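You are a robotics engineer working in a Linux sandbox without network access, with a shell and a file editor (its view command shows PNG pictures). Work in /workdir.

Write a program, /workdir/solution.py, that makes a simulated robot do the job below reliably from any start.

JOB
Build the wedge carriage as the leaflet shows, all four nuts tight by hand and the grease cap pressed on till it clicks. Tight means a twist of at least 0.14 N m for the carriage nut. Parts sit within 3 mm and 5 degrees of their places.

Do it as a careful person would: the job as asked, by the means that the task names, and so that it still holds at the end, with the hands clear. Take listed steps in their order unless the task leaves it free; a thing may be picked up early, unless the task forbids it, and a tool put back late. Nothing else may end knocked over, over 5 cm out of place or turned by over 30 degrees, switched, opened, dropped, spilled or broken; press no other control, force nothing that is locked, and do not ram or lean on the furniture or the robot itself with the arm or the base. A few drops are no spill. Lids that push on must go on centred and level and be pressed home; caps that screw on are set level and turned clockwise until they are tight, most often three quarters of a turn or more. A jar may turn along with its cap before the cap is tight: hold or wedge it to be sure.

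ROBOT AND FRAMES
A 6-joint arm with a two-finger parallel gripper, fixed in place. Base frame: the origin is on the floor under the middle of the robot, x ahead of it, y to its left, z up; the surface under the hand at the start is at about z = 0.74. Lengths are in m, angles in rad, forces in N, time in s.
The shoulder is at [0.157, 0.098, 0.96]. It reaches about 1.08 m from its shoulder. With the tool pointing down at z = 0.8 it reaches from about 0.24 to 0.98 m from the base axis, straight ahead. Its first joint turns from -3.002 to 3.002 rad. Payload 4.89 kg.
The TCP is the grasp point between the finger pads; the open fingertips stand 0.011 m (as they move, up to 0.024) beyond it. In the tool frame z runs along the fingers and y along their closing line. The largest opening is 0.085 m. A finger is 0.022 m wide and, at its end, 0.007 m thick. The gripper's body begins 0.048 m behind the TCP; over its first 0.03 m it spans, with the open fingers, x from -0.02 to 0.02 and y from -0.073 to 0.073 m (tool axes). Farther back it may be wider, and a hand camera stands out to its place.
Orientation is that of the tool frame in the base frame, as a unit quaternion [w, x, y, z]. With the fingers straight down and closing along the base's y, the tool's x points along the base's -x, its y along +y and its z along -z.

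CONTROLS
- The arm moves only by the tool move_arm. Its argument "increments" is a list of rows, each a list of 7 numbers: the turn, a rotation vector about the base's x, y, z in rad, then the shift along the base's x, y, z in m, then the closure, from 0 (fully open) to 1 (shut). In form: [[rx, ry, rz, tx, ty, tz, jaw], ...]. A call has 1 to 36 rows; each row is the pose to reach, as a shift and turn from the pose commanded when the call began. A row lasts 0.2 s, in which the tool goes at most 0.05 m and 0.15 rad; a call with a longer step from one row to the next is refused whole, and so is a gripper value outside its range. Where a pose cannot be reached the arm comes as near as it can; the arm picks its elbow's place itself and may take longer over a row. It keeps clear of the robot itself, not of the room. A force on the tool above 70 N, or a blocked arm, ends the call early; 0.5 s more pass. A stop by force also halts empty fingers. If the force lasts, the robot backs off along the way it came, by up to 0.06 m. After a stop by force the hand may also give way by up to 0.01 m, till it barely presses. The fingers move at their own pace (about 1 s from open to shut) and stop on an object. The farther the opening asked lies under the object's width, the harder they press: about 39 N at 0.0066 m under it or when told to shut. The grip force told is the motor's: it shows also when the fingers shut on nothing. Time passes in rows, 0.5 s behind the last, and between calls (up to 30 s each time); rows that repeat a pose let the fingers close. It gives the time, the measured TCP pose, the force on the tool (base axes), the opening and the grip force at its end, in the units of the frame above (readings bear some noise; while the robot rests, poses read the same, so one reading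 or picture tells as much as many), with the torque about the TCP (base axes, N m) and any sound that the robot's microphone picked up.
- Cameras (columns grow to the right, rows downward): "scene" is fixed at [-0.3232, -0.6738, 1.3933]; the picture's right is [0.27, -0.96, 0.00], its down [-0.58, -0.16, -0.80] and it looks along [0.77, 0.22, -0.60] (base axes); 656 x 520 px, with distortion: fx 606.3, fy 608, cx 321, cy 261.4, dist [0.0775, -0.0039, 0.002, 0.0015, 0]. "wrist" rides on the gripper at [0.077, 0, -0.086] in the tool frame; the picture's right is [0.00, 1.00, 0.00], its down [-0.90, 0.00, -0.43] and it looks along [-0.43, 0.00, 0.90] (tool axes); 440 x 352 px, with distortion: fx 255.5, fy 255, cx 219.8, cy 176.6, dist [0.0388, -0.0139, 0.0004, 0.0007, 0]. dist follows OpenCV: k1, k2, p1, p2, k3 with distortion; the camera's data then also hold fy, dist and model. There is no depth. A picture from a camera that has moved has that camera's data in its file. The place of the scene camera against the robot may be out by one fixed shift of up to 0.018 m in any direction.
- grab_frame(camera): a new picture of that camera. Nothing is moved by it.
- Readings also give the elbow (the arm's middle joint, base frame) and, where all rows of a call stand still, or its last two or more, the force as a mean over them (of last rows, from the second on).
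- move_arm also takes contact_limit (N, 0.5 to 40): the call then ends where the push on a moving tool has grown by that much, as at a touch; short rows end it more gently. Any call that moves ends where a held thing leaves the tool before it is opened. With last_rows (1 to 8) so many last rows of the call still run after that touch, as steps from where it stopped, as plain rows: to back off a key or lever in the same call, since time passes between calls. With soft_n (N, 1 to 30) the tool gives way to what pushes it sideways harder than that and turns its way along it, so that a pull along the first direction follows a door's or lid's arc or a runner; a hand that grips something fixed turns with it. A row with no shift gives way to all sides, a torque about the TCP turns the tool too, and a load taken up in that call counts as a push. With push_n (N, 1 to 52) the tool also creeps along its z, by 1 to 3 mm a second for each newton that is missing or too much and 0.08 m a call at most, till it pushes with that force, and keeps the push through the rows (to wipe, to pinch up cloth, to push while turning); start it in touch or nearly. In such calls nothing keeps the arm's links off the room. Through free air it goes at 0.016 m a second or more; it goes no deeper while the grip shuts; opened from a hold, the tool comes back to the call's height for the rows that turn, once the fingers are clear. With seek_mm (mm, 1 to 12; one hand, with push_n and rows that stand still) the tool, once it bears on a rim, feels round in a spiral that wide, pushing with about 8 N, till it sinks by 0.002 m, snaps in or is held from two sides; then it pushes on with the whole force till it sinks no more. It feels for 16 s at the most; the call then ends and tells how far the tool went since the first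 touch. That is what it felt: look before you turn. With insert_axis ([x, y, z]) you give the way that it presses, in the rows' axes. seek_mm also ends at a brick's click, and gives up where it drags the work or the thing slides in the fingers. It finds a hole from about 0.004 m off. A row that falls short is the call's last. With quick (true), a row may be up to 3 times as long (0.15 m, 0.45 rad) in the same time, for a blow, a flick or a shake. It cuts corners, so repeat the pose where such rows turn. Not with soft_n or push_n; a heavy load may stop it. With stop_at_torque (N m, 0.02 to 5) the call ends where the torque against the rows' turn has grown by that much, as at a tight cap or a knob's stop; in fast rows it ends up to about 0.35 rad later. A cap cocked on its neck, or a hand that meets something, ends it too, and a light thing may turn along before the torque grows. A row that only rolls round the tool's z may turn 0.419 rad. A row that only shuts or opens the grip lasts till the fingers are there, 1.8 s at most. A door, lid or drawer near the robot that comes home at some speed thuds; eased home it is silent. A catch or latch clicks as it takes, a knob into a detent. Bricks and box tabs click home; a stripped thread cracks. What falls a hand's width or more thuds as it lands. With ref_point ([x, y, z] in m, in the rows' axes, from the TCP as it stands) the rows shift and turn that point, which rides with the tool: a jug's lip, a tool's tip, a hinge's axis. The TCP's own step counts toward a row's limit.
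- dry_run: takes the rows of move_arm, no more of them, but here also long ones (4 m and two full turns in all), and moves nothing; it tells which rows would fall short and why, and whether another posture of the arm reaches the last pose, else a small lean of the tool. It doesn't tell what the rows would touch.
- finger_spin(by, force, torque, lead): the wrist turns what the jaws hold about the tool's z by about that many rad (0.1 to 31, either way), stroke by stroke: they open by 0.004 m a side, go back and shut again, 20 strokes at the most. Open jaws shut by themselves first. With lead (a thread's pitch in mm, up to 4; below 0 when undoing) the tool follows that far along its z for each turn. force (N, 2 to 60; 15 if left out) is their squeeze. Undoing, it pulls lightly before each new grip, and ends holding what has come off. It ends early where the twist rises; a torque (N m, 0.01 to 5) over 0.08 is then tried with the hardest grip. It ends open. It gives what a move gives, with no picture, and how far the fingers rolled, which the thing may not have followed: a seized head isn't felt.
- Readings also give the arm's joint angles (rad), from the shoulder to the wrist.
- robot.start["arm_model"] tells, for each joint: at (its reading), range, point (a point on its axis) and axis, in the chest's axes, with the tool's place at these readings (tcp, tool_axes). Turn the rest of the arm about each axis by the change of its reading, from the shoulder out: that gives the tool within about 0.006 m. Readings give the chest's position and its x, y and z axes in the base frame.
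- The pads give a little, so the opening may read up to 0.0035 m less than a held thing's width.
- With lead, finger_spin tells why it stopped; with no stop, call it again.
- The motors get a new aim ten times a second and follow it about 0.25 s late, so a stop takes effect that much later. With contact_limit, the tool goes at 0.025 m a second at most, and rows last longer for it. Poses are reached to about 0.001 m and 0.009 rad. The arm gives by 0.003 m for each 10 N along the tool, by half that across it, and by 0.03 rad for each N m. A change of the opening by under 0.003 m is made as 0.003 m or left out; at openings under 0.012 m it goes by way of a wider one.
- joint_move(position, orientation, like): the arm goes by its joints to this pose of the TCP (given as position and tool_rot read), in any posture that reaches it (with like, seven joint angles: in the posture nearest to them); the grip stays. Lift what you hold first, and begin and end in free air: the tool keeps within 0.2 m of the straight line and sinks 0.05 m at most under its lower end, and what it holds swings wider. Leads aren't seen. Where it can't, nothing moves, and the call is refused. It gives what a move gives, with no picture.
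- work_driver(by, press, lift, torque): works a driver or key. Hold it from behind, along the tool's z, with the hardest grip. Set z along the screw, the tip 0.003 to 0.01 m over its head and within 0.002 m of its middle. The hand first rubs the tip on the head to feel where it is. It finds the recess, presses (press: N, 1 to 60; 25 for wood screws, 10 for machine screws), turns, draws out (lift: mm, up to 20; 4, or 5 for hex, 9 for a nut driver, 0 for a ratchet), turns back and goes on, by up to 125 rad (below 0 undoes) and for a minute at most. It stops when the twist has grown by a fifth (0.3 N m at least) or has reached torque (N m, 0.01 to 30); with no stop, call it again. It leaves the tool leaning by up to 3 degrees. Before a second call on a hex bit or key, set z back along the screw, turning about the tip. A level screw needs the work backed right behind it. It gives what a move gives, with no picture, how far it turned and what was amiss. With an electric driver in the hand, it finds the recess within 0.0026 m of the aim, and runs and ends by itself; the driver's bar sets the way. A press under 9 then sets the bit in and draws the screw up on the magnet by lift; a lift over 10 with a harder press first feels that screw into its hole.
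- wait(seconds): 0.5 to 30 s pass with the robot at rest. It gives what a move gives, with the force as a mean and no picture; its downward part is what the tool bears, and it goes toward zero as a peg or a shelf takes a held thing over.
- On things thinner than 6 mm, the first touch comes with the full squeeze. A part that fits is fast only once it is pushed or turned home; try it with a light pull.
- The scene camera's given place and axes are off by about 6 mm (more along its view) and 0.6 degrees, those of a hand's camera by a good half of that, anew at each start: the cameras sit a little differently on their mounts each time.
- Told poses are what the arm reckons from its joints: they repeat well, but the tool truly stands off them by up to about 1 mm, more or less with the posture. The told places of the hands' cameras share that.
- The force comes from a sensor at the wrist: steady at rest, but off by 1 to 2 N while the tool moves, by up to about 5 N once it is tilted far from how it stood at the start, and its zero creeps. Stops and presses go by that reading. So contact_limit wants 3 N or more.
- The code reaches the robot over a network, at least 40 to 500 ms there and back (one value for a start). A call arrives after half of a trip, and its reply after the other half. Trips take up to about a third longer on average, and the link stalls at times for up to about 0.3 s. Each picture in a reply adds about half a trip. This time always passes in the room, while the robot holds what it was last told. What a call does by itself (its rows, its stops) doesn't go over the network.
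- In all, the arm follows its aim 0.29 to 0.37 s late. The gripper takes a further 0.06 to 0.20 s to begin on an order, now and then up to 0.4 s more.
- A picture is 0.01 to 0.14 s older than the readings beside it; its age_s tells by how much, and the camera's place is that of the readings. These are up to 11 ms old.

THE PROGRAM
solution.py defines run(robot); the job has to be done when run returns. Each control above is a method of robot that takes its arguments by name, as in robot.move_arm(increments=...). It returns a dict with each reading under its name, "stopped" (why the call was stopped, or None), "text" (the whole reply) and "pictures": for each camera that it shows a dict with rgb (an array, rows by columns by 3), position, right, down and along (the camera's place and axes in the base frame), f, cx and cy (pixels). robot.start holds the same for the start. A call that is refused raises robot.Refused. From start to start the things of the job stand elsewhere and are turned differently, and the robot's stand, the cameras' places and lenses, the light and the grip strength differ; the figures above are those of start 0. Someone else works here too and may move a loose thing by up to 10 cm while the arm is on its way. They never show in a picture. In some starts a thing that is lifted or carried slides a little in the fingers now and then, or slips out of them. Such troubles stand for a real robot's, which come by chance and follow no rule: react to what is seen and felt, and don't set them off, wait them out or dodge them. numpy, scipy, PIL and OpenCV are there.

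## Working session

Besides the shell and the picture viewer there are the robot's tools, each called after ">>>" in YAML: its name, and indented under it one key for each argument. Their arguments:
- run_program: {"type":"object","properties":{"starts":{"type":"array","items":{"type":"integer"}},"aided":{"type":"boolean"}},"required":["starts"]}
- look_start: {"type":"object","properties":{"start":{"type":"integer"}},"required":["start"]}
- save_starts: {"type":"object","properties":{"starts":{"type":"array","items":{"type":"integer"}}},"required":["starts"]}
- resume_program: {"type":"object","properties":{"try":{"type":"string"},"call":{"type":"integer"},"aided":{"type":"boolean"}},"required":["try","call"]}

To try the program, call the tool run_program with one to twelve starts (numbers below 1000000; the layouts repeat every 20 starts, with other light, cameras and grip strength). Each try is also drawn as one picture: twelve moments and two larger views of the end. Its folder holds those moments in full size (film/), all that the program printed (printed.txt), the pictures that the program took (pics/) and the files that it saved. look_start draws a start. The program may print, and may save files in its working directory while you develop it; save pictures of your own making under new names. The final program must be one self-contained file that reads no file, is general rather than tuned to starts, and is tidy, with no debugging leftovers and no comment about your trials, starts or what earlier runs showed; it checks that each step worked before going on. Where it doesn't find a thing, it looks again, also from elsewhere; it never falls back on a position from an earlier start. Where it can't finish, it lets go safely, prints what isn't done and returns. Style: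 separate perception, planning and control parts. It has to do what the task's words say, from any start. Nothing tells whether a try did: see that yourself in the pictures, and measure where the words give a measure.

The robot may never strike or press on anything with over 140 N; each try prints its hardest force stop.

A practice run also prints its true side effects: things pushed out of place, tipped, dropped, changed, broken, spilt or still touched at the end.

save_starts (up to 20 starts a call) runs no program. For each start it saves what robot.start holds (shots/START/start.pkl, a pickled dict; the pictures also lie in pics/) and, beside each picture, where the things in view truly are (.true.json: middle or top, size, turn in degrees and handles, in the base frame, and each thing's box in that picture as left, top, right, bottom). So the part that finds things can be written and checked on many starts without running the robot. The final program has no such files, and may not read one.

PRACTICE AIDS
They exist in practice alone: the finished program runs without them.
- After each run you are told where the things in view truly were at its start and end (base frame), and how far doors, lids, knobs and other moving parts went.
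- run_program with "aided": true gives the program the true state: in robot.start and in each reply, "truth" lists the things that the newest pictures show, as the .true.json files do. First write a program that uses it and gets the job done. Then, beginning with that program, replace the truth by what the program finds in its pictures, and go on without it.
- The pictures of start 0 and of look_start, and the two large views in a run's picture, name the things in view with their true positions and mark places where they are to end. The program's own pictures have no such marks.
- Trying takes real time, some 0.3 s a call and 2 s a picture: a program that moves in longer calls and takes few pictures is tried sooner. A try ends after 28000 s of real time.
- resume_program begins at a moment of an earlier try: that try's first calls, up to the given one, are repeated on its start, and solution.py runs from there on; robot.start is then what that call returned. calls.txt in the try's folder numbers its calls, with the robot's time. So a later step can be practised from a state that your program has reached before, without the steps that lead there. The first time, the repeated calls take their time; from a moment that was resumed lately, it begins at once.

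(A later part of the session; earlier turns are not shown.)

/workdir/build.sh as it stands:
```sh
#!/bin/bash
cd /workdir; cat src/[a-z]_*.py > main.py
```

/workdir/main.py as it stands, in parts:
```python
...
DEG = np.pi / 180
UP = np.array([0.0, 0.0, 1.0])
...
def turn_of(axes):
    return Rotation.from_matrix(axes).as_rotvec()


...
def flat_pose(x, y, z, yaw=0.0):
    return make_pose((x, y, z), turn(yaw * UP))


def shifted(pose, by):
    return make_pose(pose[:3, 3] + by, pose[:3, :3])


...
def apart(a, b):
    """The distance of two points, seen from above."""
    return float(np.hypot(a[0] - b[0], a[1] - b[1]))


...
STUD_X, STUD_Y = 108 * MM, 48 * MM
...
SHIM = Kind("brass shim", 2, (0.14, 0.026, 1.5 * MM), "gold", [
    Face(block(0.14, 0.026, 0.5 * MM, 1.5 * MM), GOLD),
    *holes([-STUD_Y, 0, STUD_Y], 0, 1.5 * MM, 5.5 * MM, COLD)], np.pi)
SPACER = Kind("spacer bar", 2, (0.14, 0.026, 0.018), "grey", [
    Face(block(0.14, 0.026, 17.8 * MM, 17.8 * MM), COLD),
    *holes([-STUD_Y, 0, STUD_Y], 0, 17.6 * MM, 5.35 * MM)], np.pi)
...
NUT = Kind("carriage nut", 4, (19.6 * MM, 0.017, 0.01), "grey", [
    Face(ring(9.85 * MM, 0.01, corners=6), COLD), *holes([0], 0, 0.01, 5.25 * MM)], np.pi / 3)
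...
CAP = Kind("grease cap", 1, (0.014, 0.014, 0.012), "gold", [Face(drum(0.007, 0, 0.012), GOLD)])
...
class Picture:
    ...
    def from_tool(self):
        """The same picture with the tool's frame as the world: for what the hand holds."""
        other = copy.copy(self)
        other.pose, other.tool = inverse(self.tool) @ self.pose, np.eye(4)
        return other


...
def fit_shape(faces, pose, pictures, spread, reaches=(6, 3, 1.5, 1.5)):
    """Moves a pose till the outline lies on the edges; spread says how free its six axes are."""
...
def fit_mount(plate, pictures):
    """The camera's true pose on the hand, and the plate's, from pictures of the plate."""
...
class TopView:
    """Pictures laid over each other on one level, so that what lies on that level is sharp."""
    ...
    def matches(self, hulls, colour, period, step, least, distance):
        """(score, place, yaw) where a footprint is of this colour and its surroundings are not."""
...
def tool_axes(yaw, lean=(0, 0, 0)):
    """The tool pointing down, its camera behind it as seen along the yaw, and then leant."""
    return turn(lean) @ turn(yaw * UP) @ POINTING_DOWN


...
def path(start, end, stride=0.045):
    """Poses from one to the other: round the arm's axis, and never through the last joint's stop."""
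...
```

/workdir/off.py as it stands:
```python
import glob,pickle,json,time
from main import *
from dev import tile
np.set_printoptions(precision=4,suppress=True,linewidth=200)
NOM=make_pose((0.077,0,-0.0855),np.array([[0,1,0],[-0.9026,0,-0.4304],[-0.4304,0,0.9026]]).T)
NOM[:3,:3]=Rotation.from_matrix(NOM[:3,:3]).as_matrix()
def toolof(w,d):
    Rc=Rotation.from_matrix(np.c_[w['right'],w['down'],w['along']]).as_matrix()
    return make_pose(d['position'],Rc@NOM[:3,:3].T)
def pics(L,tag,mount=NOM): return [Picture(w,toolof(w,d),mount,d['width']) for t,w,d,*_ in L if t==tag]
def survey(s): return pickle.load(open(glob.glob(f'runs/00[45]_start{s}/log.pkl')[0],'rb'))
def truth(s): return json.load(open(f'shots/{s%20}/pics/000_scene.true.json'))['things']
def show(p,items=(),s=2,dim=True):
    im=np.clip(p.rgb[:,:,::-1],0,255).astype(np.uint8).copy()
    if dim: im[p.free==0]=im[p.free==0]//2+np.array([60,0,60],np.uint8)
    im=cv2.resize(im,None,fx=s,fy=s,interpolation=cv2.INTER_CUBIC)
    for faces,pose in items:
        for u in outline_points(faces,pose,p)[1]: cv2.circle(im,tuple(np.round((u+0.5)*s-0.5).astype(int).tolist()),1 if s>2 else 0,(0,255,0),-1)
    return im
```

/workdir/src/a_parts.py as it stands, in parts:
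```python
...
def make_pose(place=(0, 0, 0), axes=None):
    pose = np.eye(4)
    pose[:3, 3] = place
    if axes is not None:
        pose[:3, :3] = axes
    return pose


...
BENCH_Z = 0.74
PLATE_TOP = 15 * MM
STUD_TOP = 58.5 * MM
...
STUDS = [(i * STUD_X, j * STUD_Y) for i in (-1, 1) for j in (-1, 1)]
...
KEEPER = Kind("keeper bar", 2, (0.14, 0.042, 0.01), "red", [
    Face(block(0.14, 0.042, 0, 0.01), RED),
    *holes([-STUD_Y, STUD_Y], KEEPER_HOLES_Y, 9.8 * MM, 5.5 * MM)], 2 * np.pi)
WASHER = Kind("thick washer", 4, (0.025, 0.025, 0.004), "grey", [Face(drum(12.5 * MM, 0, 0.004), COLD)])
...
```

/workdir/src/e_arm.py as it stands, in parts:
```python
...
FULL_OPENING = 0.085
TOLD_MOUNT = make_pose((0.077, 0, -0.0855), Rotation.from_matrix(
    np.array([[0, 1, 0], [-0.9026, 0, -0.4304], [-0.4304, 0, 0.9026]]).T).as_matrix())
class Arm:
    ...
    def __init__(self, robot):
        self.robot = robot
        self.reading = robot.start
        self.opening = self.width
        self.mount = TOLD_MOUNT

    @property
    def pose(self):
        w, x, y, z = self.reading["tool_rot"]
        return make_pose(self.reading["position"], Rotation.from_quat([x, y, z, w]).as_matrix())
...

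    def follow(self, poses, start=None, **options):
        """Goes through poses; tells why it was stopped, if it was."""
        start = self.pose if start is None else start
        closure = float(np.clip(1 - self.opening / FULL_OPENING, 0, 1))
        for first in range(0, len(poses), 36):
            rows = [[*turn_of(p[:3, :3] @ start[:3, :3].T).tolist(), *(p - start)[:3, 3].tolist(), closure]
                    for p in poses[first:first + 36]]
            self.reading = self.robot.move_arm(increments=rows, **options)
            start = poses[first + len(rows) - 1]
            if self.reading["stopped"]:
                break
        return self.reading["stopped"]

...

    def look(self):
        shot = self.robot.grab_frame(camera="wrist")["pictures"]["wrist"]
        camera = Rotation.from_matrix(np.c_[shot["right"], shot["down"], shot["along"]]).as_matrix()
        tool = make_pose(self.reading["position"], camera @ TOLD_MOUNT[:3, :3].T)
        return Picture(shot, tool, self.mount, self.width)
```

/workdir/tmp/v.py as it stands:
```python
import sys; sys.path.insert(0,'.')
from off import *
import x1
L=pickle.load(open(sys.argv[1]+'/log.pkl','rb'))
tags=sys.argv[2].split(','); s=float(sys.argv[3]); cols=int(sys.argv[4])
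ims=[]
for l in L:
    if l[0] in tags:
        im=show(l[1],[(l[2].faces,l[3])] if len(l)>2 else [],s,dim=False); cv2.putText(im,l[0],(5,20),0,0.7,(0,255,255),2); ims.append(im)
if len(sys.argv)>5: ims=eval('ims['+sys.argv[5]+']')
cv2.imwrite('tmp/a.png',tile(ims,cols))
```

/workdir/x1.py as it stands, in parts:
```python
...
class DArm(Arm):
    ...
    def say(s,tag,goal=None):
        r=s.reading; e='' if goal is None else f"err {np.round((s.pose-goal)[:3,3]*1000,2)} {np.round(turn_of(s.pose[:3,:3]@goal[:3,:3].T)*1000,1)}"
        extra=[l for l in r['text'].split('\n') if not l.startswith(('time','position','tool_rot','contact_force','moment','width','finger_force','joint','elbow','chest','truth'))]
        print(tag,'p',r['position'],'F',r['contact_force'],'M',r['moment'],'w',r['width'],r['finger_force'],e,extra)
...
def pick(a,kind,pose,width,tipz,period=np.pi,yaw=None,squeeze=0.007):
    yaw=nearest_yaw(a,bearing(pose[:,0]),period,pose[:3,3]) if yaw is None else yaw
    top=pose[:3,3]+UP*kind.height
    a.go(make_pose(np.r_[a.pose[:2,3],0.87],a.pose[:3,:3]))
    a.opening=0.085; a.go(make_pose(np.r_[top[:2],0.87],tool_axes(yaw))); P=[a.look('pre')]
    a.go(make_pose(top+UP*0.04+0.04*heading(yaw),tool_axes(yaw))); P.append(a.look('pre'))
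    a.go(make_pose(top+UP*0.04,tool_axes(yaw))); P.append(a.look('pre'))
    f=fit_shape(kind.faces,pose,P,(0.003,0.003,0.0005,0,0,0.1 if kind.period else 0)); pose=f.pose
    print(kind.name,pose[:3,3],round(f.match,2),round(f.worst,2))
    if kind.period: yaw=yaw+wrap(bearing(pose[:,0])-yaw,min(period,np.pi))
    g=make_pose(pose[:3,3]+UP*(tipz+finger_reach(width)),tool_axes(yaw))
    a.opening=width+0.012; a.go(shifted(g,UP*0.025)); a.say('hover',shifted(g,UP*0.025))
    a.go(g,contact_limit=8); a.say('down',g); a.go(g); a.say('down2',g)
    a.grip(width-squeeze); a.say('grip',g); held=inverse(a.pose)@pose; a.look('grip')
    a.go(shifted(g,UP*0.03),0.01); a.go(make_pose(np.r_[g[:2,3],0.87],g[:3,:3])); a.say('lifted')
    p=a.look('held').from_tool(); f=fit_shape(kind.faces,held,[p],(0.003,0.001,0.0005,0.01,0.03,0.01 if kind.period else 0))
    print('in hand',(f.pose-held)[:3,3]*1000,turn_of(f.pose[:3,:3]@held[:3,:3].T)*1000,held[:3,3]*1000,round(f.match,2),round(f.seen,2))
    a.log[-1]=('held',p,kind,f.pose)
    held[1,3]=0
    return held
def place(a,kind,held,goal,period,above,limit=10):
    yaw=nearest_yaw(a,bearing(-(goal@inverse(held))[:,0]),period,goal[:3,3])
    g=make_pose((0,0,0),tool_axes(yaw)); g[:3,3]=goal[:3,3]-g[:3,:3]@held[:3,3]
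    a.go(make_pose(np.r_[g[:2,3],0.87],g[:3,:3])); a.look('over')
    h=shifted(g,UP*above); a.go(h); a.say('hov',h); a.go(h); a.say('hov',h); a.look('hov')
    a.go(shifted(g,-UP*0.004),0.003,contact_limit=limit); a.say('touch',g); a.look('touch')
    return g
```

```bash
cd /workdir && cat > tmp/t3.py <<'E'
import sys; sys.path.insert(0,'.')
from off import *
s=int(sys.argv[1]); L=survey(s); T=truth(s)
pl=[t for t in T if t['name']=='carriage plate'][0]
plate=flat_pose(*pl['centre'][:2],0.74,pl['yaw']*DEG)@flat_pose(0,-0.025,0)
P=pics(L,'plate')+pics(L,'survey')
t=time.time(); m,plate,q=fit_mount(plate,P); print(m[:3,3],plate[:3,3],q,time.time()-t)
t=time.time(); V=TopView(P,(0.45,-0.4),0.65,0.752,0.0015); print(time.time()-t)
M=V.maps
im=np.dstack([M['grey'],M['gold']*0.8+M['grey']*0.6+M['white']*0.4,M['red']+M['gold']+M['white']]).clip(0,1)+0.2*M['wood'][...,None]
cv2.imwrite('tmp/a.png',(im.clip(0,1)*255).astype(np.uint8)[::-1])
for k in (NUT,CAP):
    V=TopView(P,(0.45,-0.4),0.65,0.75 if k is NUT else 0.762,0.0015)
    print(k.name,[(round(a,2),b[:2]) for a,b,c in V.matches([k.faces[0].corners],k.colour,0,0,0.4,0.02)][:12])
E
python tmp/t3.py 100
```

```text
[ 0.0764  0.0009 -0.0838] [ 0.468  -0.3832  0.741 ] 0.9206041828040279 0.3898346424102783
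1.2356626987457275
carriage nut [(0.87, array([ 0.175, -0.519])), (0.85, array([ 0.2875, -0.4395])), (0.82, array([ 0.2395, -0.4485])), (0.82, array([ 0.268 , -0.6015])), (0.81, array([ 0.0655, -0.645 ])), (0.74, array([ 0.3085, -0.561 ])), (0.73, array([ 0.1885, -0.6825])), (0.73, array([ 0.2275, -0.642 ])), (0.61, array([ 0.6955, -0.345 ])), (0.59, array([ 0.2065, -0.1215])), (0.59, array([ 0.5245, -0.4935])), (0.59, array([ 0.607, -0.255]))]
grease cap [(0.93, array([ 0.247 , -0.7185])), (0.57, array([ 0.3595, -0.6465])), (0.56, array([ 0.2815, -0.744 ])), (0.55, array([ 0.3985, -0.684 ])), (0.52, array([ 0.31  , -0.7725])), (0.49, array([ 0.3385, -0.819 ])), (0.41, array([ 0.355 , -0.8085]))]
```

View /workdir/tmp/a.png

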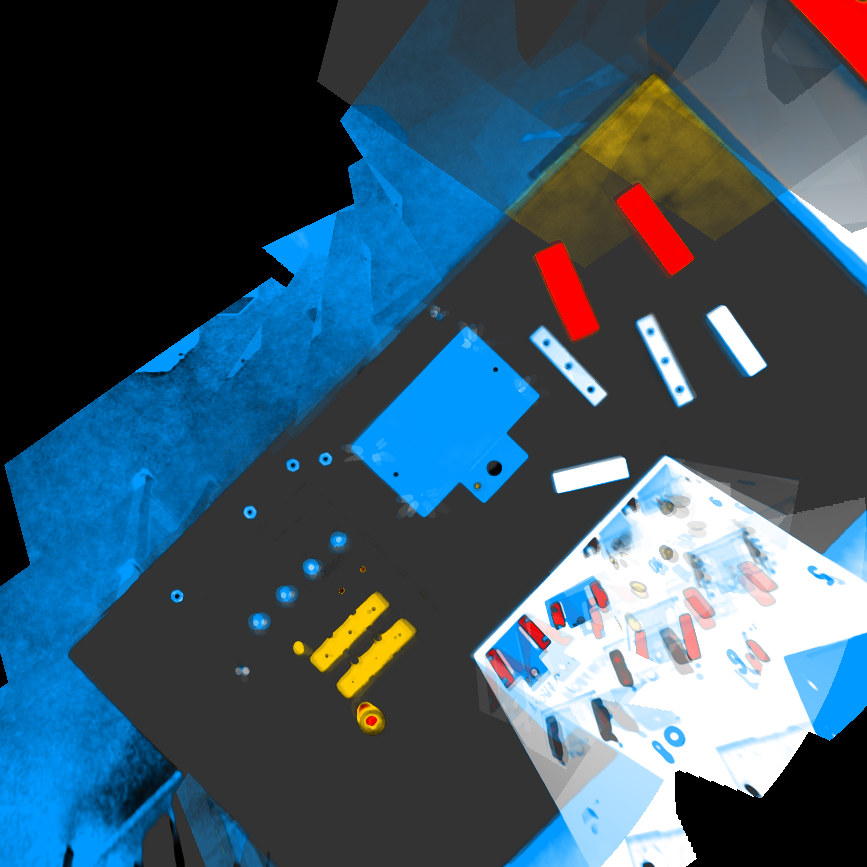

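```bash
cd /workdir && python - <<'E'
import re
s=open('src/e_arm.py').read()
s=s.replace('''        self.mount = TOLD_MOUNT

    @property
    def pose(self):''','''        self.mount = TOLD_MOUNT
        self.aim = self.pose

    @property
    def pose(self):''')
a=s.index('    def follow(self'); b=s.index('    def look(self)')
s=s[:a]+'''    def follow(self, poses, **options):
        """Goes through poses; tells why it was stopped, if it was."""
        closure = float(np.clip(1 - self.opening / FULL_OPENING, 0, 1))
        for first in range(0, len(poses), 36):
            some = poses[first:first + 36]
            rows = [[*turn_of(p[:3, :3] @ self.aim[:3, :3].T).tolist(), *(p - self.aim)[:3, 3].tolist(), closure]
                    for p in some]
            self.reading = self.robot.move_arm(increments=rows, **options)
            self.aim = some[-1]
            if self.reading["stopped"] or "push_n" in options:
                self.aim = self.pose
                break
        return self.reading["stopped"]

    def go(self, pose, stride=0.045, **options):
        return self.follow(path(self.aim, pose, stride), **options)

    def grip(self, opening):
        self.opening = opening
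        self.follow([self.aim])

'''+s[b:]
open('src/e_arm.py','w').write(s)
s=open('x1.py').read()
s=s.replace("; a.go(g); a.say('down2',g)","").replace("a.go(h); a.say('hov',h); a.go(h); a.say('hov',h)","a.go(h); a.say('hov',h)")
s=s.replace("a.go(shifted(g,UP*0.025)); a.say('hover',shifted(g,UP*0.025))","a.go(shifted(g,UP*0.025))")
s=s.replace("a.go(shifted(g,-UP*0.004),0.003,contact_limit=limit); a.say('touch',g); a.look('touch')","""a.go(shifted(g,-UP*0.004),0.003,contact_limit=limit); a.say('touch',g); look_held(a,kind,held,'touch')""")
s+='''
def look_held(a,kind,held,tag):
    p=a.look(tag).from_tool(); f=fit_shape(kind.faces,held,[p],(0.003,0.001,0.002,0.01,0.05,0.01 if kind.period else 0))
    print('  in hand',np.round((f.pose-held)[:3,3]*1000,2),np.round(turn_of(f.pose[:3,:3]@held[:3,:3].T)*1000,1),round(f.match,2),round(f.seen,2))
    a.log[-1]=(tag,p,kind,f.pose)
def near(robot_reading,name,p):
    T=[t for t in robot_reading['truth'] if t['name']==name]
    return min(T,key=lambda t:apart(t['centre'],p))
'''
open('x1.py','w').write(s)
E
./build.sh
cat > solution.py <<'E'
import sys; sys.path.insert(0,'/workdir')
from x1 import *
def run(robot):
    a=DArm(robot); a.mount,plate=pickle.load(open('/workdir/tmp/cal.pkl','rb')); plate[2,3]=0.74
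    try:
        for s,p in ((-1,(0.32,-0.695,0.762)),(1,(0.359,-0.733,0.762))):
            held=pick(a,SHIM,flat_pose(*p,45*DEG),0.026,-0.002,squeeze=0.002)
            g=place(a,SHIM,held,plate@flat_pose(s*STUD_X,0,0.026,np.pi/2),np.pi,0.037,5)
            a.grip(0.031); a.say('open',g); a.go(shifted(a.aim,UP*0.06)); a.look('after')
        for s,p,y in ((-1,(0.65,-0.301,0.74),-46),(1,(0.793,-0.292,0.74),117)):
            held=pick(a,SPACER,flat_pose(*p,y*DEG),0.026,0.009)
            g=place(a,SPACER,held,plate@flat_pose(s*STUD_X,0,0.0165,np.pi/2),np.pi,0.047,8)
            a.grip(0.031); a.say('open',g); a.go(shifted(a.aim,UP*0.06)); a.look('after')
    finally:
        pickle.dump(a.log,open('log.pkl','wb'))
E
```

```text
(no output)
```

>>> resume_program:
  try: "runs/006_start0"
  call: 128

```text
start 0: the program ran to its end; ended at 263 s after 92 calls; force stops 0; side effects: none; picture: runs/009_start0/film.png
truly, at the start (base frame, m): carriage plate middle [0.486, -0.4, 0.769], turned -134.0 degrees; wear pad middle [0.686, -0.463, 0.746], turned -77.0 degrees; dowel pin middle [0.456, -0.226, 0.754], turned -49.0 degrees; brass shim middle [0.32, -0.695, 0.763], turned -45.0 degrees; spacer bar middle [0.65, -0.301, 0.749], turned -136.0 degrees; keeper bar middle [0.652, -0.187, 0.745], turned -156.0 degrees; thick washer middle [0.303, -0.559, 0.764], turned -135.0 degrees; thick washer middle [0.264, -0.599, 0.764], turned -135.0 degrees; wear pad middle [0.905, -0.262, 0.746], turned -145.0 degrees; dowel pin middle [0.16, -0.749, 0.754], turned 44.0 degrees; brass shim middle [0.359, -0.733, 0.763], turned -45.0 degrees; spacer bar middle [0.793, -0.292, 0.749], turned 27.0 degrees; keeper bar middle [0.783, -0.094, 0.745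], turned 37.0 degrees; thick washer middle [0.224, -0.639, 0.764], turned -135.0 degrees; thick washer middle [0.185, -0.678, 0.764], turned -135.0 degrees; flanged bush middle [0.352, -0.824, 0.751], turned 110.0 degrees
truly, at the end (base frame, m): carriage plate middle [0.486, -0.4, 0.769], turned -134.0 degrees; wear pad middle [0.517, -0.331, 0.757], turned -134.0 degrees; brass shim middle [0.542, -0.305, 0.757], turned 47.0 degrees; spacer bar middle [0.542, -0.305, 0.766], turned -134.0 degrees; keeper bar middle [0.652, -0.187, 0.745], turned -156.0 degrees; thick washer middle [0.303, -0.559, 0.764], turned -135.0 degrees; thick washer middle [0.264, -0.599, 0.764], turned -135.0 degrees; wear pad middle [0.418, -0.435, 0.757], turned -134.0 degrees; dowel pin middle [0.393, -0.462, 0.762], turned 90.0 degrees; brass shim middle [0.393, -0.461, 0.757], turned 47.0 degrees; spacer bar middle [0.393, -0.461, 0.766], turned 47.0 degrees; keeper bar middle [0.783, -0.094, 0.745], turned 37.0 degrees; thick washer middle [0.224, -0.639, 0.764], turned -135.0 degrees; thick washer middle [0.185, -0.678, 0.764], turned -135.0 degrees; flanged bush middle [0.352, -0.824, 0.751], turned 110.0 degrees; carriage nut middle [0.287, -0.439, 0.745], turned 47.0 degrees
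0.6  9.6  0.8] 0.78 0.8
open p [0.3927, -0.4609, 0.7973] F [-0.7, -0.1, 0.8] M [0.02, -0.09, 0.01] w 0.0312 0.0 err [0.13 0.03 9.78] [ 3.3  3.  -0.6] ['mean force: [-1.02, -0.16, 0.65]']
spacer bar [ 0.649  -0.3003  0.74  ] 0.98 0.86
down p [0.6494, -0.3005, 0.7735] F [-1.1, 0.0, 0.4] M [0.0, -0.14, 0.01] w 0.038 0.1 err [ 0.43 -0.2   0.71] [-3.7  1.6 -1.7] []
grip p [0.6494, -0.3005, 0.7735] F [-0.2, -0.3, 0.4] M [-0.17, -0.29, 0.0] w 0.026 38.4 err [ 0.43 -0.2   0.71] [-4.5 -0.3 -1.7] ['mean force: [-1.01, 0.13, 0.78]']
lifted p [0.6492, -0.3004, 0.8702] F [-0.4, 0.5, -4.8] M [-0.06, -0.03, -0.01] w 0.026 38.5  []
in hand [-1.1295 -0.1313  1.2303] [ -0.6391 -10.8498  -3.0055] [ 0.556  -0.0813 33.4858] 0.81 0.78
hov p [0.5422, -0.3049, 0.8368] F [-1.0, -0.3, -4.0] M [0.05, -0.12, 0.0] w 0.026 38.2 err [ 0.19  0.07 -0.19] [-4.1 -4.8 -3.5] []
touch p [0.5424, -0.3049, 0.7906] F [-0.8, -0.1, 0.0] M [0.2, 0.11, 0.01] w 0.026 38.4 err [0.39 0.07 0.61] [-4.1 -4.8 -3.5] ["stopped in row 18: the force on the tool changed by as much as was asked; the commanded pose now lies on the row's line, as far along as the tool got"]
  in hand [-0.03 -0.06 -0.07] [-0.4 -4.3  1.9] 0.38 0.78
open p [0.5424, -0.3049, 0.7906] F [-0.3, -0.1, 1.2] M [0.03, -0.02, 0.01] w 0.0315 0.0 err [0.39 0.07 0.61] [-4.1 -4.8 -3.5] ['mean force: [-0.32, -0.29, 0.85]']
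spacer bar [ 0.7926 -0.2916  0.7396] 0.96 0.88
down p [0.7922, -0.2917, 0.7725] F [-0.2, -0.2, 0.8] M [0.02, -0.02, 0.01] w 0.0384 0.1 err [-0.41 -0.06  0.15] [3.8 2.4 4.1] []
grip p [0.7923, -0.2917, 0.7725] F [0.2, -0.1, 0.3] M [-0.29, -0.17, 0.01] w 0.026 38.3 err [-0.31 -0.06  0.15] [3.8 2.4 4.1] ['mean force: [-0.09, 0.03, 1.04]']
lifted p [0.7923, -0.2914, 0.8695] F [-1.5, -0.2, -4.9] M [0.03, -0.19, -0.02] w 0.026 38.0  []
in hand [-0.7167 -0.5272  0.5576] [ -0.5783 -13.1164  -6.1644] [-0.2306  0.3147 32.9224] 0.84 0.78
hov p [0.393, -0.4611, 0.837] F [-0.4, 0.0, -4.0] M [0.0, -0.05, 0.01] w 0.026 38.1 err [0.24 0.02 0.58] [3.3 3.  3.3] []
touch p [0.3928, -0.4611, 0.7899] F [0.0, -0.9, -3.0] M [0.07, -0.04, 0.02] w 0.026 37.7 err [0.04 0.02 0.48] [3.3 3.  3.3] ["stopped in row 18: the force on the tool changed by as much as was asked; the commanded pose now lies on the row's line, as far along as the tool got"]
  in hand [ 1.06 -0.67 -3.01] [-0.4 26.  -8.6] 0.44 0.71
open p [0.3928, -0.4611, 0.7899] F [0.2, 0.1, 0.1] M [-0.02, 0.04, 0.0] w 0.0315 0.0 err [0.04 0.02 0.48] [3.3 3.  3.3] ['mean force: [0.05, -0.21, -0.46]']
```

```bash
cd /workdir && cut -c1-170 runs/009_start0/printed.txt | head -18; python tmp/v.py runs/009_start0 held,hov,touch,after 1.0 4
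```

```text
brass shim [ 0.3205 -0.6944  0.7623] 0.89 0.64
down p [0.3209, -0.6947, 0.7831] F [-1.1, -0.6, 0.2] M [0.1, -0.13, 0.0] w 0.0384 0.0 err [ 0.43 -0.26 -1.  ] [ 3.4 -2.9  2.9] []
grip p [0.3208, -0.6947, 0.7832] F [-1.2, -0.4, 0.4] M [0.06, -0.18, 0.0] w 0.026 17.6 err [ 0.33 -0.26 -0.9 ] [ 3.4 -2.9  2.9] ['mean force: [-1.08, -0.58, 0.41]']
lifted p [0.3206, -0.6942, 0.8697] F [-0.6, -0.2, -0.6] M [0.04, -0.06, -0.02] w 0.026 17.5  []
in hand [-0.8545  0.2023  1.6029] [  0.3266 -12.9088  -1.7224] [-0.1457 -0.4102 20.873 ] 0.89 0.8
hov p [0.5415, -0.3047, 0.8231] F [-0.8, -0.1, 0.1] M [0.02, -0.11, 0.01] w 0.026 17.4 err [-0.   -0.21 -0.77] [ 1.9 -0.7 -1.8] []
touch p [0.5418, -0.3048, 0.7829] F [-0.8, 0.2, 0.4] M [0.01, -0.04, 0.01] w 0.026 17.8 err [ 0.3  -0.31 -3.97] [ 0.   0.  -1.8] []
  in hand [-0.28 -0.16  0.45] [ 0.1 -0.8 -1.1] 0.77 0.8
open p [0.542, -0.3046, 0.7829] F [0.4, 1.3, 1.0] M [0.04, -0.13, 0.0] w 0.0312 0.0 err [ 0.5  -0.11 -3.97] [ 1.1 -2.6 -1.8] ['mean force: [-0.01, 0.96, 0.77]']
brass shim [ 0.3588 -0.7329  0.7628] 0.9 0.63
down p [0.3595, -0.7329, 0.7843] F [0.1, 0.0, 0.3] M [0.0, 0.04, 0.01] w 0.038 0.1 err [ 0.66  0.03 -0.26] [ 1.8  0.8 -0.2] []
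grip p [0.3595, -0.7329, 0.7843] F [-0.1, -0.3, 0.4] M [0.05, 0.0, 0.01] w 0.026 17.5 err [ 0.66  0.03 -0.26] [ 1.8  0.8 -0.2] ['mean force: [-0.08, -0.28, 0.45]']
lifted p [0.3596, -0.7327, 0.8697] F [-0.8, 0.6, -0.9] M [-0.08, -0.09, 0.0] w 0.026 17.2  []
in hand [-0.7104  0.3655  1.6288] [-0.1613 -2.642   1.3536] [-0.5018 -0.4013 21.5208] 0.94 0.8
hov p [0.3926, -0.4606, 0.8241] F [-0.6, -0.2, 0.4] M [0.03, -0.06, 0.01] w 0.026 17.9 err [ 0.03  0.33 -0.42] [ 3.3  3.  -0.6] []
touch p [0.3927, -0.4609, 0.7972] F [-1.0, -0.7, 0.1] M [0.09, -0.12, 0.0] w 0.026 17.9 err [0.13 0.03 9.68] [ 3.3  3.  -0.6] ["stopped in row 11: the force on the tool c
  in hand [-0.07 -0.13  1.21] [-0.6  9.6  0.8] 0.78 0.8
open p [0.3927, -0.4609, 0.7973] F [-0.7, -0.1, 0.8] M [0.02, -0.09, 0.01] w 0.0312 0.0 err [0.13 0.03 9.78] [ 3.3  3.  -0.6] ['mean force: [-1.02, -0.16, 0.65]']
```

View /workdir/tmp/a.png

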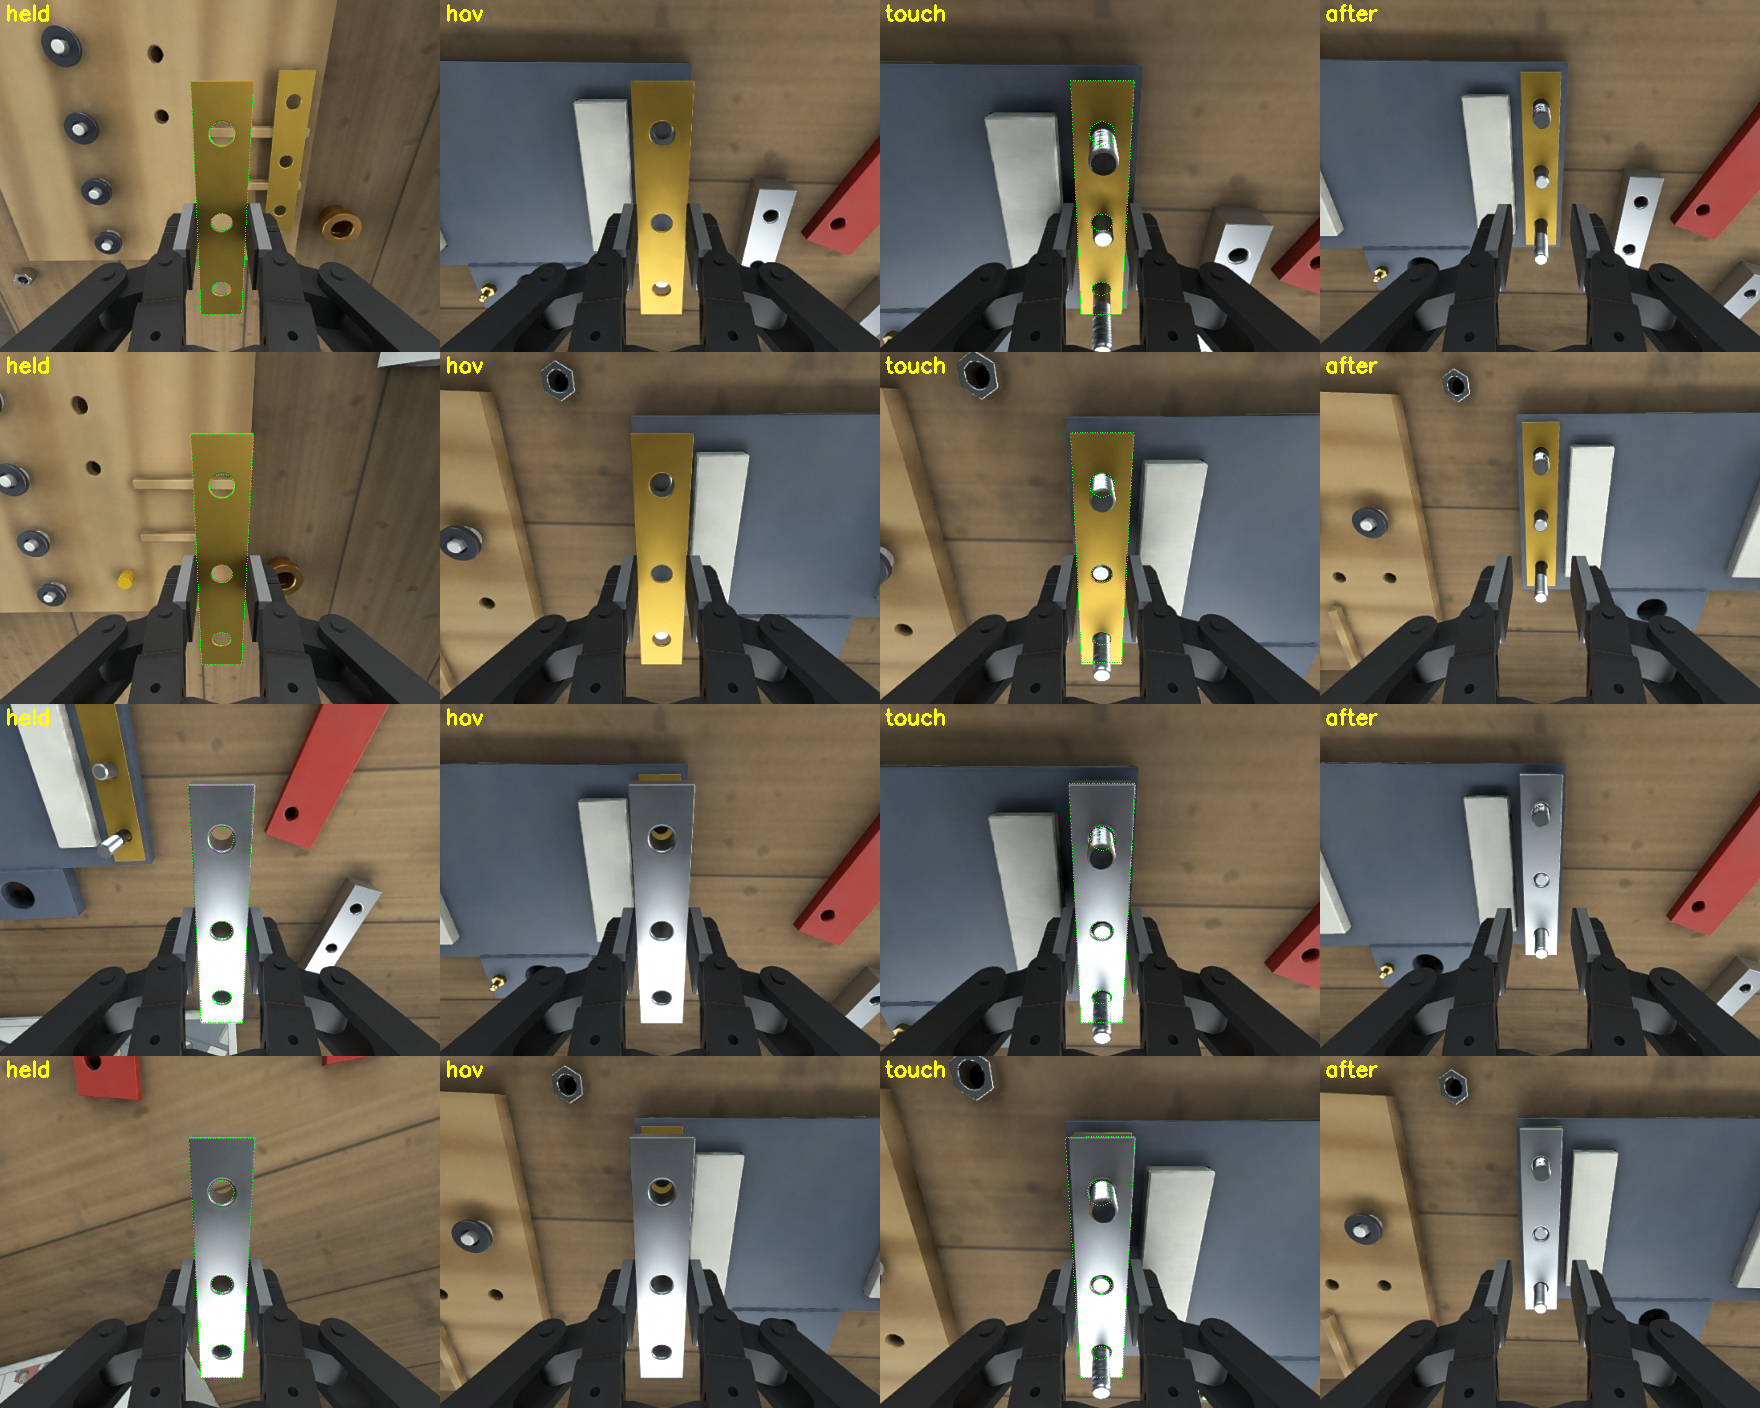

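```bash
cd /workdir && sed -i 's/^PLATE_TOP = 15/PLATE_TOP = 16/' src/a_parts.py && ./build.sh && cat > solution.py <<'E'
import sys; sys.path.insert(0,'/workdir')
from x1 import *
def run(robot):
    a=DArm(robot); a.mount,plate=pickle.load(open('/workdir/tmp/cal.pkl','rb')); plate[2,3]=0.74
    try:
        for s,p in ((-1,(0.652,-0.187,0.74)),(1,(0.783,-0.094,0.74))):
            a.go(make_pose((*p[:2],0.87),tool_axes(-0.5))); a.go(make_pose((*p[:2],0.80),tool_axes(-0.5)))
            a.reading=robot.wait(seconds=2); t=near(robot.grab_frame(camera='wrist'),'keeper bar',p); print(t)
            pic=a.look(); fs=[fit_shape(KEEPER.faces,flat_pose(*t['centre'][:2],0.74,t['yaw']*DEG+k),[pic],(0.003,0.003,0,0,0,0.1)) for k in (-np.pi/2,np.pi/2)]
            pose=max(fs,key=lambda f:f.worst).pose
            held=pick(a,KEEPER,pose,0.042,0.003,period=np.pi)
            g=place(a,KEEPER,held,plate@flat_pose(s*0.1,0,0.0355,-s*np.pi/2),2*np.pi,0.028,8)
            a.grip(0.048); a.say('open',g); a.go(shifted(a.aim,UP*0.06)); a.look('after')
        for (x,y),p in zip(STUDS,((0.303,-0.559),(0.264,-0.599),(0.224,-0.639),(0.185,-0.678))):
            held=pick(a,WASHER,flat_pose(*p,0.762),0.025,0.0005,yaw=-2.35)
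            g=place(a,WASHER,held,plate@flat_pose(x,y,0.0455),np.pi,0.018,8)
            a.grip(0.031); a.say('open',g); a.go(shifted(a.aim,UP*0.06)); a.look('after')
    finally:
        pickle.dump(a.log,open('log.pkl','wb'))
E
```

```text
(no output)
```

>>> resume_program:
  try: "runs/009_start0"
  call: 220
  aided: true

```text
start 0: the program ran to its end; ended at 437 s after 148 calls; force stops 0; side effects: none; picture: runs/010_start0/film.png
truly, at the start (base frame, m): carriage plate middle [0.486, -0.4, 0.769], turned -134.0 degrees; wear pad middle [0.686, -0.463, 0.746], turned -77.0 degrees; dowel pin middle [0.456, -0.226, 0.754], turned -49.0 degrees; brass shim middle [0.32, -0.695, 0.763], turned -45.0 degrees; spacer bar middle [0.65, -0.301, 0.749], turned -136.0 degrees; keeper bar middle [0.652, -0.187, 0.745], turned -156.0 degrees; thick washer middle [0.303, -0.559, 0.764], turned -135.0 degrees; thick washer middle [0.264, -0.599, 0.764], turned -135.0 degrees; wear pad middle [0.905, -0.262, 0.746], turned -145.0 degrees; dowel pin middle [0.16, -0.749, 0.754], turned 44.0 degrees; brass shim middle [0.359, -0.733, 0.763], turned -45.0 degrees; spacer bar middle [0.793, -0.292, 0.749], turned 27.0 degrees; keeper bar middle [0.783, -0.094, 0.745], turned 37.0 degrees; thick washer middle [0.224, -0.639, 0.764], turned -135.0 degrees; thick washer middle [0.185, -0.678, 0.764], turned -135.0 degrees; flanged bush middle [0.352, -0.824, 0.751], turned 110.0 degrees
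truly, at the end (base frame, m): carriage plate middle [0.486, -0.4, 0.769], turned -134.0 degrees; wear pad middle [0.517, -0.331, 0.757], turned -134.0 degrees; brass shim middle [0.542, -0.305, 0.757], turned 47.0 degrees; spacer bar middle [0.542, -0.305, 0.766], turned -134.0 degrees; keeper bar middle [0.536, -0.311, 0.78], turned 46.0 degrees; thick washer middle [0.507, -0.272, 0.787], turned -89.0 degrees; thick washer middle [0.577, -0.338, 0.788], turned -89.0 degrees; wear pad middle [0.418, -0.435, 0.757], turned -134.0 degrees; brass shim middle [0.393, -0.461, 0.757], turned 47.0 degrees; spacer bar middle [0.393, -0.461, 0.766], turned 46.0 degrees; keeper bar middle [0.399, -0.455, 0.781], turned -134.0 degrees; thick washer middle [0.359, -0.428, 0.789], turned -89.0 degrees; thick washer middle [0.428, -0.494, 0.789], turned -88.0 degrees; flanged bush middle [0.352, -0.824, 0.751], turned 110.0 degrees; carriage nut middle [0.287, -0.439, 0.745], turned 47.0 degrees; carriage nut middle [0.239, -0.448, 0.745], turned 3.0 degrees
94 0.61
open p [0.5766, -0.3385, 0.8094] F [-0.8, -0.6, 0.8] M [0.1, -0.09, 0.0] w 0.0308 0.0 err [ 0.16 -0.56 -0.95] [ 0.1 -2.8 -1.7] ['mean force: [-0.89, -0.86, 1.18]']
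thick washer [ 0.2237 -0.6387  0.7605] 0.92 0.92
down p [0.2234, -0.6386, 0.7845] F [-0.1, -0.1, 1.3] M [0.02, 0.0, 0.01] w 0.0372 0.0 err [-0.26  0.13 -0.37] [1.8 0.8 0.6] []
grip p [0.2234, -0.6386, 0.7846] F [0.1, -0.3, 1.3] M [0.04, 0.04, 0.01] w 0.0249 30.0 err [-0.26  0.13 -0.27] [1.8 0.8 0.6] ['mean force: [-0.2, -0.03, 1.4]']
lifted p [0.2233, -0.6385, 0.8699] F [-1.3, -0.2, 0.7] M [0.04, -0.17, -0.02] w 0.0249 30.4  []
in hand [ 0.0217 -0.4985  0.0552] [-0.0569  8.4664  0.    ] [ 0.0713  0.3263 24.0727] 0.97 0.58
hov p [0.358, -0.4279, 0.8278] F [-1.7, -0.1, 1.7] M [0.02, -0.23, 0.01] w 0.0249 30.6 err [-0.11  0.41  0.23] [ 1.3  4.3 -1.9] []
touch p [0.3582, -0.4288, 0.8097] F [-0.9, -0.8, 1.7] M [-0.01, -0.13, 0.01] w 0.0249 31.0 err [ 0.09 -0.49  0.13] [-2.8 -0.  -1.9] ["stopped in row 8: the force on the tool changed by as much as was asked; the commanded pose now lies on the row's line, as far along as the tool got"]
  in hand [-0.93 -0.16  0.27] [ 0.5 44.9  0. ] 1.0 0.61
open p [0.358, -0.4278, 0.8101] F [-0.6, -0.2, 1.6] M [0.04, -0.07, 0.01] w 0.0308 0.1 err [-0.11  0.51  0.53] [-2.8 -0.  -1.9] ['mean force: [-0.7, -0.47, 1.33]']
thick washer [ 0.184  -0.6787  0.76  ] 0.94 0.94
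down p [0.1836, -0.6784, 0.7842] F [-0.4, -0.3, 0.6] M [0.04, -0.04, 0.0] w 0.0369 0.0 err [-0.43  0.27 -0.14] [ 0.5 -6.3  5.1] []
grip p [0.1836, -0.6784, 0.7842] F [-0.4, -0.2, 0.6] M [0.03, -0.04, 0.0] w 0.0249 34.3 err [-0.43  0.27 -0.14] [ 0.5 -6.3  5.1] ['mean force: [-0.41, -0.39, 0.54]']
lifted p [0.1836, -0.6781, 0.8697] F [-0.9, -0.3, 0.1] M [0.07, -0.1, -0.02] w 0.0249 34.3  []
in hand [-0.2141 -0.5689 -0.0129] [0.0511 0.4926 0.    ] [-0.0084  0.392  24.2071] 1.0 0.58
hov p [0.4272, -0.4933, 0.8273] F [-0.9, 0.1, 0.4] M [0.0, -0.12, 0.01] w 0.0249 34.5 err [-0.55  1.01 -0.41] [1.4 1.4 4.9] []
touch p [0.4279, -0.4952, 0.8099] F [0.1, -2.4, 1.7] M [-0.07, -0.12, 0.0] w 0.0249 34.3 err [ 0.15 -0.89  0.19] [-0.1  2.8  4.9] ["stopped in row 8: the force on the tool changed by as much as was asked; the commanded pose now lies on the row's line, as far along as the tool got"]
  in hand [-1.09 -0.11  0.14] [ 0.1 11.   0. ] 1.0 0.58
open p [0.4274, -0.4932, 0.8102] F [-0.8, -0.3, 2.0] M [0.02, -0.02, 0.0] w 0.0308 0.9 err [-0.35  1.11  0.49] [-0.1  2.8  4.9] ['mean force: [-0.55, -0.75, 1.91]']
```

```bash
cd /workdir && cut -c1-150 runs/010_start0/printed.txt | grep -v "^down\|^lifted" | head -32; python tmp/v.py runs/010_start0 held,hov,touch,after 1.0 4 :16
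```

```text
{'name': 'keeper bar', 'centre': [0.652, -0.187, 0.745], 'size': [0.042, 0.14, 0.01], 'yaw': -156.0, 'tilt': 0, 'foot_top_z': [0.74, 0.75]}
keeper bar [ 0.6515 -0.1866  0.7397] 0.99 0.9
grip p [0.6509, -0.1864, 0.7648] F [-0.1, -0.7, 0.9] M [-0.13, -0.23, 0.01] w 0.042 38.6 err [-0.59  0.22  0.04] [-1.1 -1.7  0.3] ['mean force: [-0.18
in hand [ 0.2208 -0.7063  0.1039] [ 2.5177 -4.668  -1.4778] [-0.3983  0.4249 25.1385] 0.89 0.82
hov p [0.5361, -0.3108, 0.8281] F [-1.3, -0.4, -4.4] M [0.06, -0.18, 0.0] w 0.042 38.1 err [-0.29 -0.14 -0.54] [ 1.9 -0.7 24.2] []
touch p [0.5365, -0.311, 0.8213] F [0.1, -0.2, -4.1] M [-0.04, -0.01, -0.19] w 0.042 38.8 err [ 0.11 -0.34 20.66] [ 3.  -3.3 11.6] ["stopped in row 6:
  in hand [ 0.25 -0.18 -0.04] [-1.9 -9.1  0.8] 0.96 0.82
open p [0.5363, -0.31, 0.8221] F [-0.5, -0.1, 0.0] M [0.03, -0.05, -0.01] w 0.0485 0.0 err [-0.09  0.66 21.46] [ 3.  -3.3 20.5] ['mean force: [-0.51, 
{'name': 'keeper bar', 'centre': [0.783, -0.094, 0.745], 'size': [0.042, 0.14, 0.01], 'yaw': 37.0, 'tilt': 0, 'foot_top_z': [0.74, 0.75]}
keeper bar [ 0.7832 -0.0942  0.7392] 0.97 0.81
grip p [0.7824, -0.0935, 0.7652] F [-1.7, -0.9, 0.8] M [0.01, -0.06, 0.08] w 0.042 38.7 err [-0.81  0.7   0.91] [ 0.   0.  14.3] ['mean force: [-1.06,
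in hand [-0.7877 -0.368  -0.085 ] [  0.4631   2.7171 -15.7987] [-1.0524  0.2188 26.0071] 0.84 0.82
hov p [0.3991, -0.4554, 0.8301] F [-0.3, -0.2, -3.8] M [0.04, -0.02, 0.0] w 0.042 37.9 err [-0.11  0.78  0.59] [-0.4  4.5 10.2] []
touch p [0.3995, -0.456, 0.822] F [0.1, -0.7, -2.6] M [0.05, 0.03, -0.13] w 0.042 38.2 err [ 0.29  0.18 20.49] [-1.5  7.  -0.6] ["stopped in row 6: th
  in hand [ 0.41 -0.24 -0.51] [  0.2  -7.6 -11.6] 0.97 0.82
open p [0.3994, -0.456, 0.822] F [-0.7, -0.2, -0.3] M [0.04, -0.08, -0.01] w 0.0485 0.0 err [ 0.19  0.18 20.49] [-1.5  7.   8.3] ['mean force: [-0.7, 
thick washer [ 0.3032 -0.5591  0.7612] 0.93 0.93
grip p [0.3024, -0.5588, 0.7861] F [0.1, -1.2, 0.6] M [0.19, 0.03, 0.0] w 0.0249 33.9 err [-0.79  0.34  0.55] [ 6.  -4.  11.4] ['mean force: [-0.05, -
in hand [-0.3875 -1.0115  0.0708] [ 0.0563 19.5049  0.    ] [ 0.1278  0.8409 24.8977] 1.0 0.58
hov p [0.5064, -0.2707, 0.8285] F [0.3, -0.5, 0.3] M [0.08, 0.05, 0.01] w 0.0249 34.1 err [-0.4   0.97  0.1 ] [ 2.8  2.9 10. ] []
touch p [0.5066, -0.2715, 0.8094] F [0.8, -0.8, 1.0] M [0.03, -0.04, 0.0] w 0.0249 33.7 err [-0.2   0.17 -1.  ] [ 2.8  2.9 10. ] ["stopped in row 8: t
  in hand [-1.59 -0.14  0.51] [  0.6 138.9   0. ] 0.82 0.62
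open p [0.5059, -0.2709, 0.8093] F [-0.4, 0.4, 0.0] M [-0.04, -0.05, 0.0] w 0.0308 0.0 err [-0.9   0.77 -1.1 ] [ 2.8  2.9 10. ] ['mean force: [-0.25, 
thick washer [ 0.2633 -0.5993  0.7602] 0.88 0.88
grip p [0.2624, -0.5991, 0.785] F [-0.9, 0.2, 0.4] M [-0.02, -0.11, 0.01] w 0.0249 30.7 err [-0.86  0.24  0.5 ] [ 3.4 -2.9  3.2] ['mean force: [-0.94,
in hand [-0.5329 -0.9725 -0.0125] [ 0.0429  0.3115 -0.    ] [ 0.318   0.7877 24.8494] 1.0 0.6
hov p [0.5761, -0.3376, 0.8285] F [-1.1, -0.9, 0.6] M [0.13, -0.15, 0.0] w 0.0249 30.5 err [-0.34  0.34  0.15] [ 0.1 -2.8 -1.7] []
touch p [0.5766, -0.3384, 0.8093] F [-0.9, -2.5, 7.3] M [0.13, 0.0, 0.02] w 0.0249 30.3 err [ 0.16 -0.46 -1.05] [-1.4 -1.4 -1.7] []
  in hand [-1.63 -0.15  0.37] [-0.1 21.4  0. ] 0.94 0.61
open p [0.5766, -0.3385, 0.8094] F [-0.8, -0.6, 0.8] M [0.1, -0.09, 0.0] w 0.0308 0.0 err [ 0.16 -0.56 -0.95] [ 0.1 -2.8 -1.7] ['mean force: [-0.89, -
thick washer [ 0.2237 -0.6387  0.7605] 0.92 0.92
grip p [0.2234, -0.6386, 0.7846] F [0.1, -0.3, 1.3] M [0.04, 0.04, 0.01] w 0.0249 30.0 err [-0.26  0.13 -0.27] [1.8 0.8 0.6] ['mean force: [-0.2, -0.0
```

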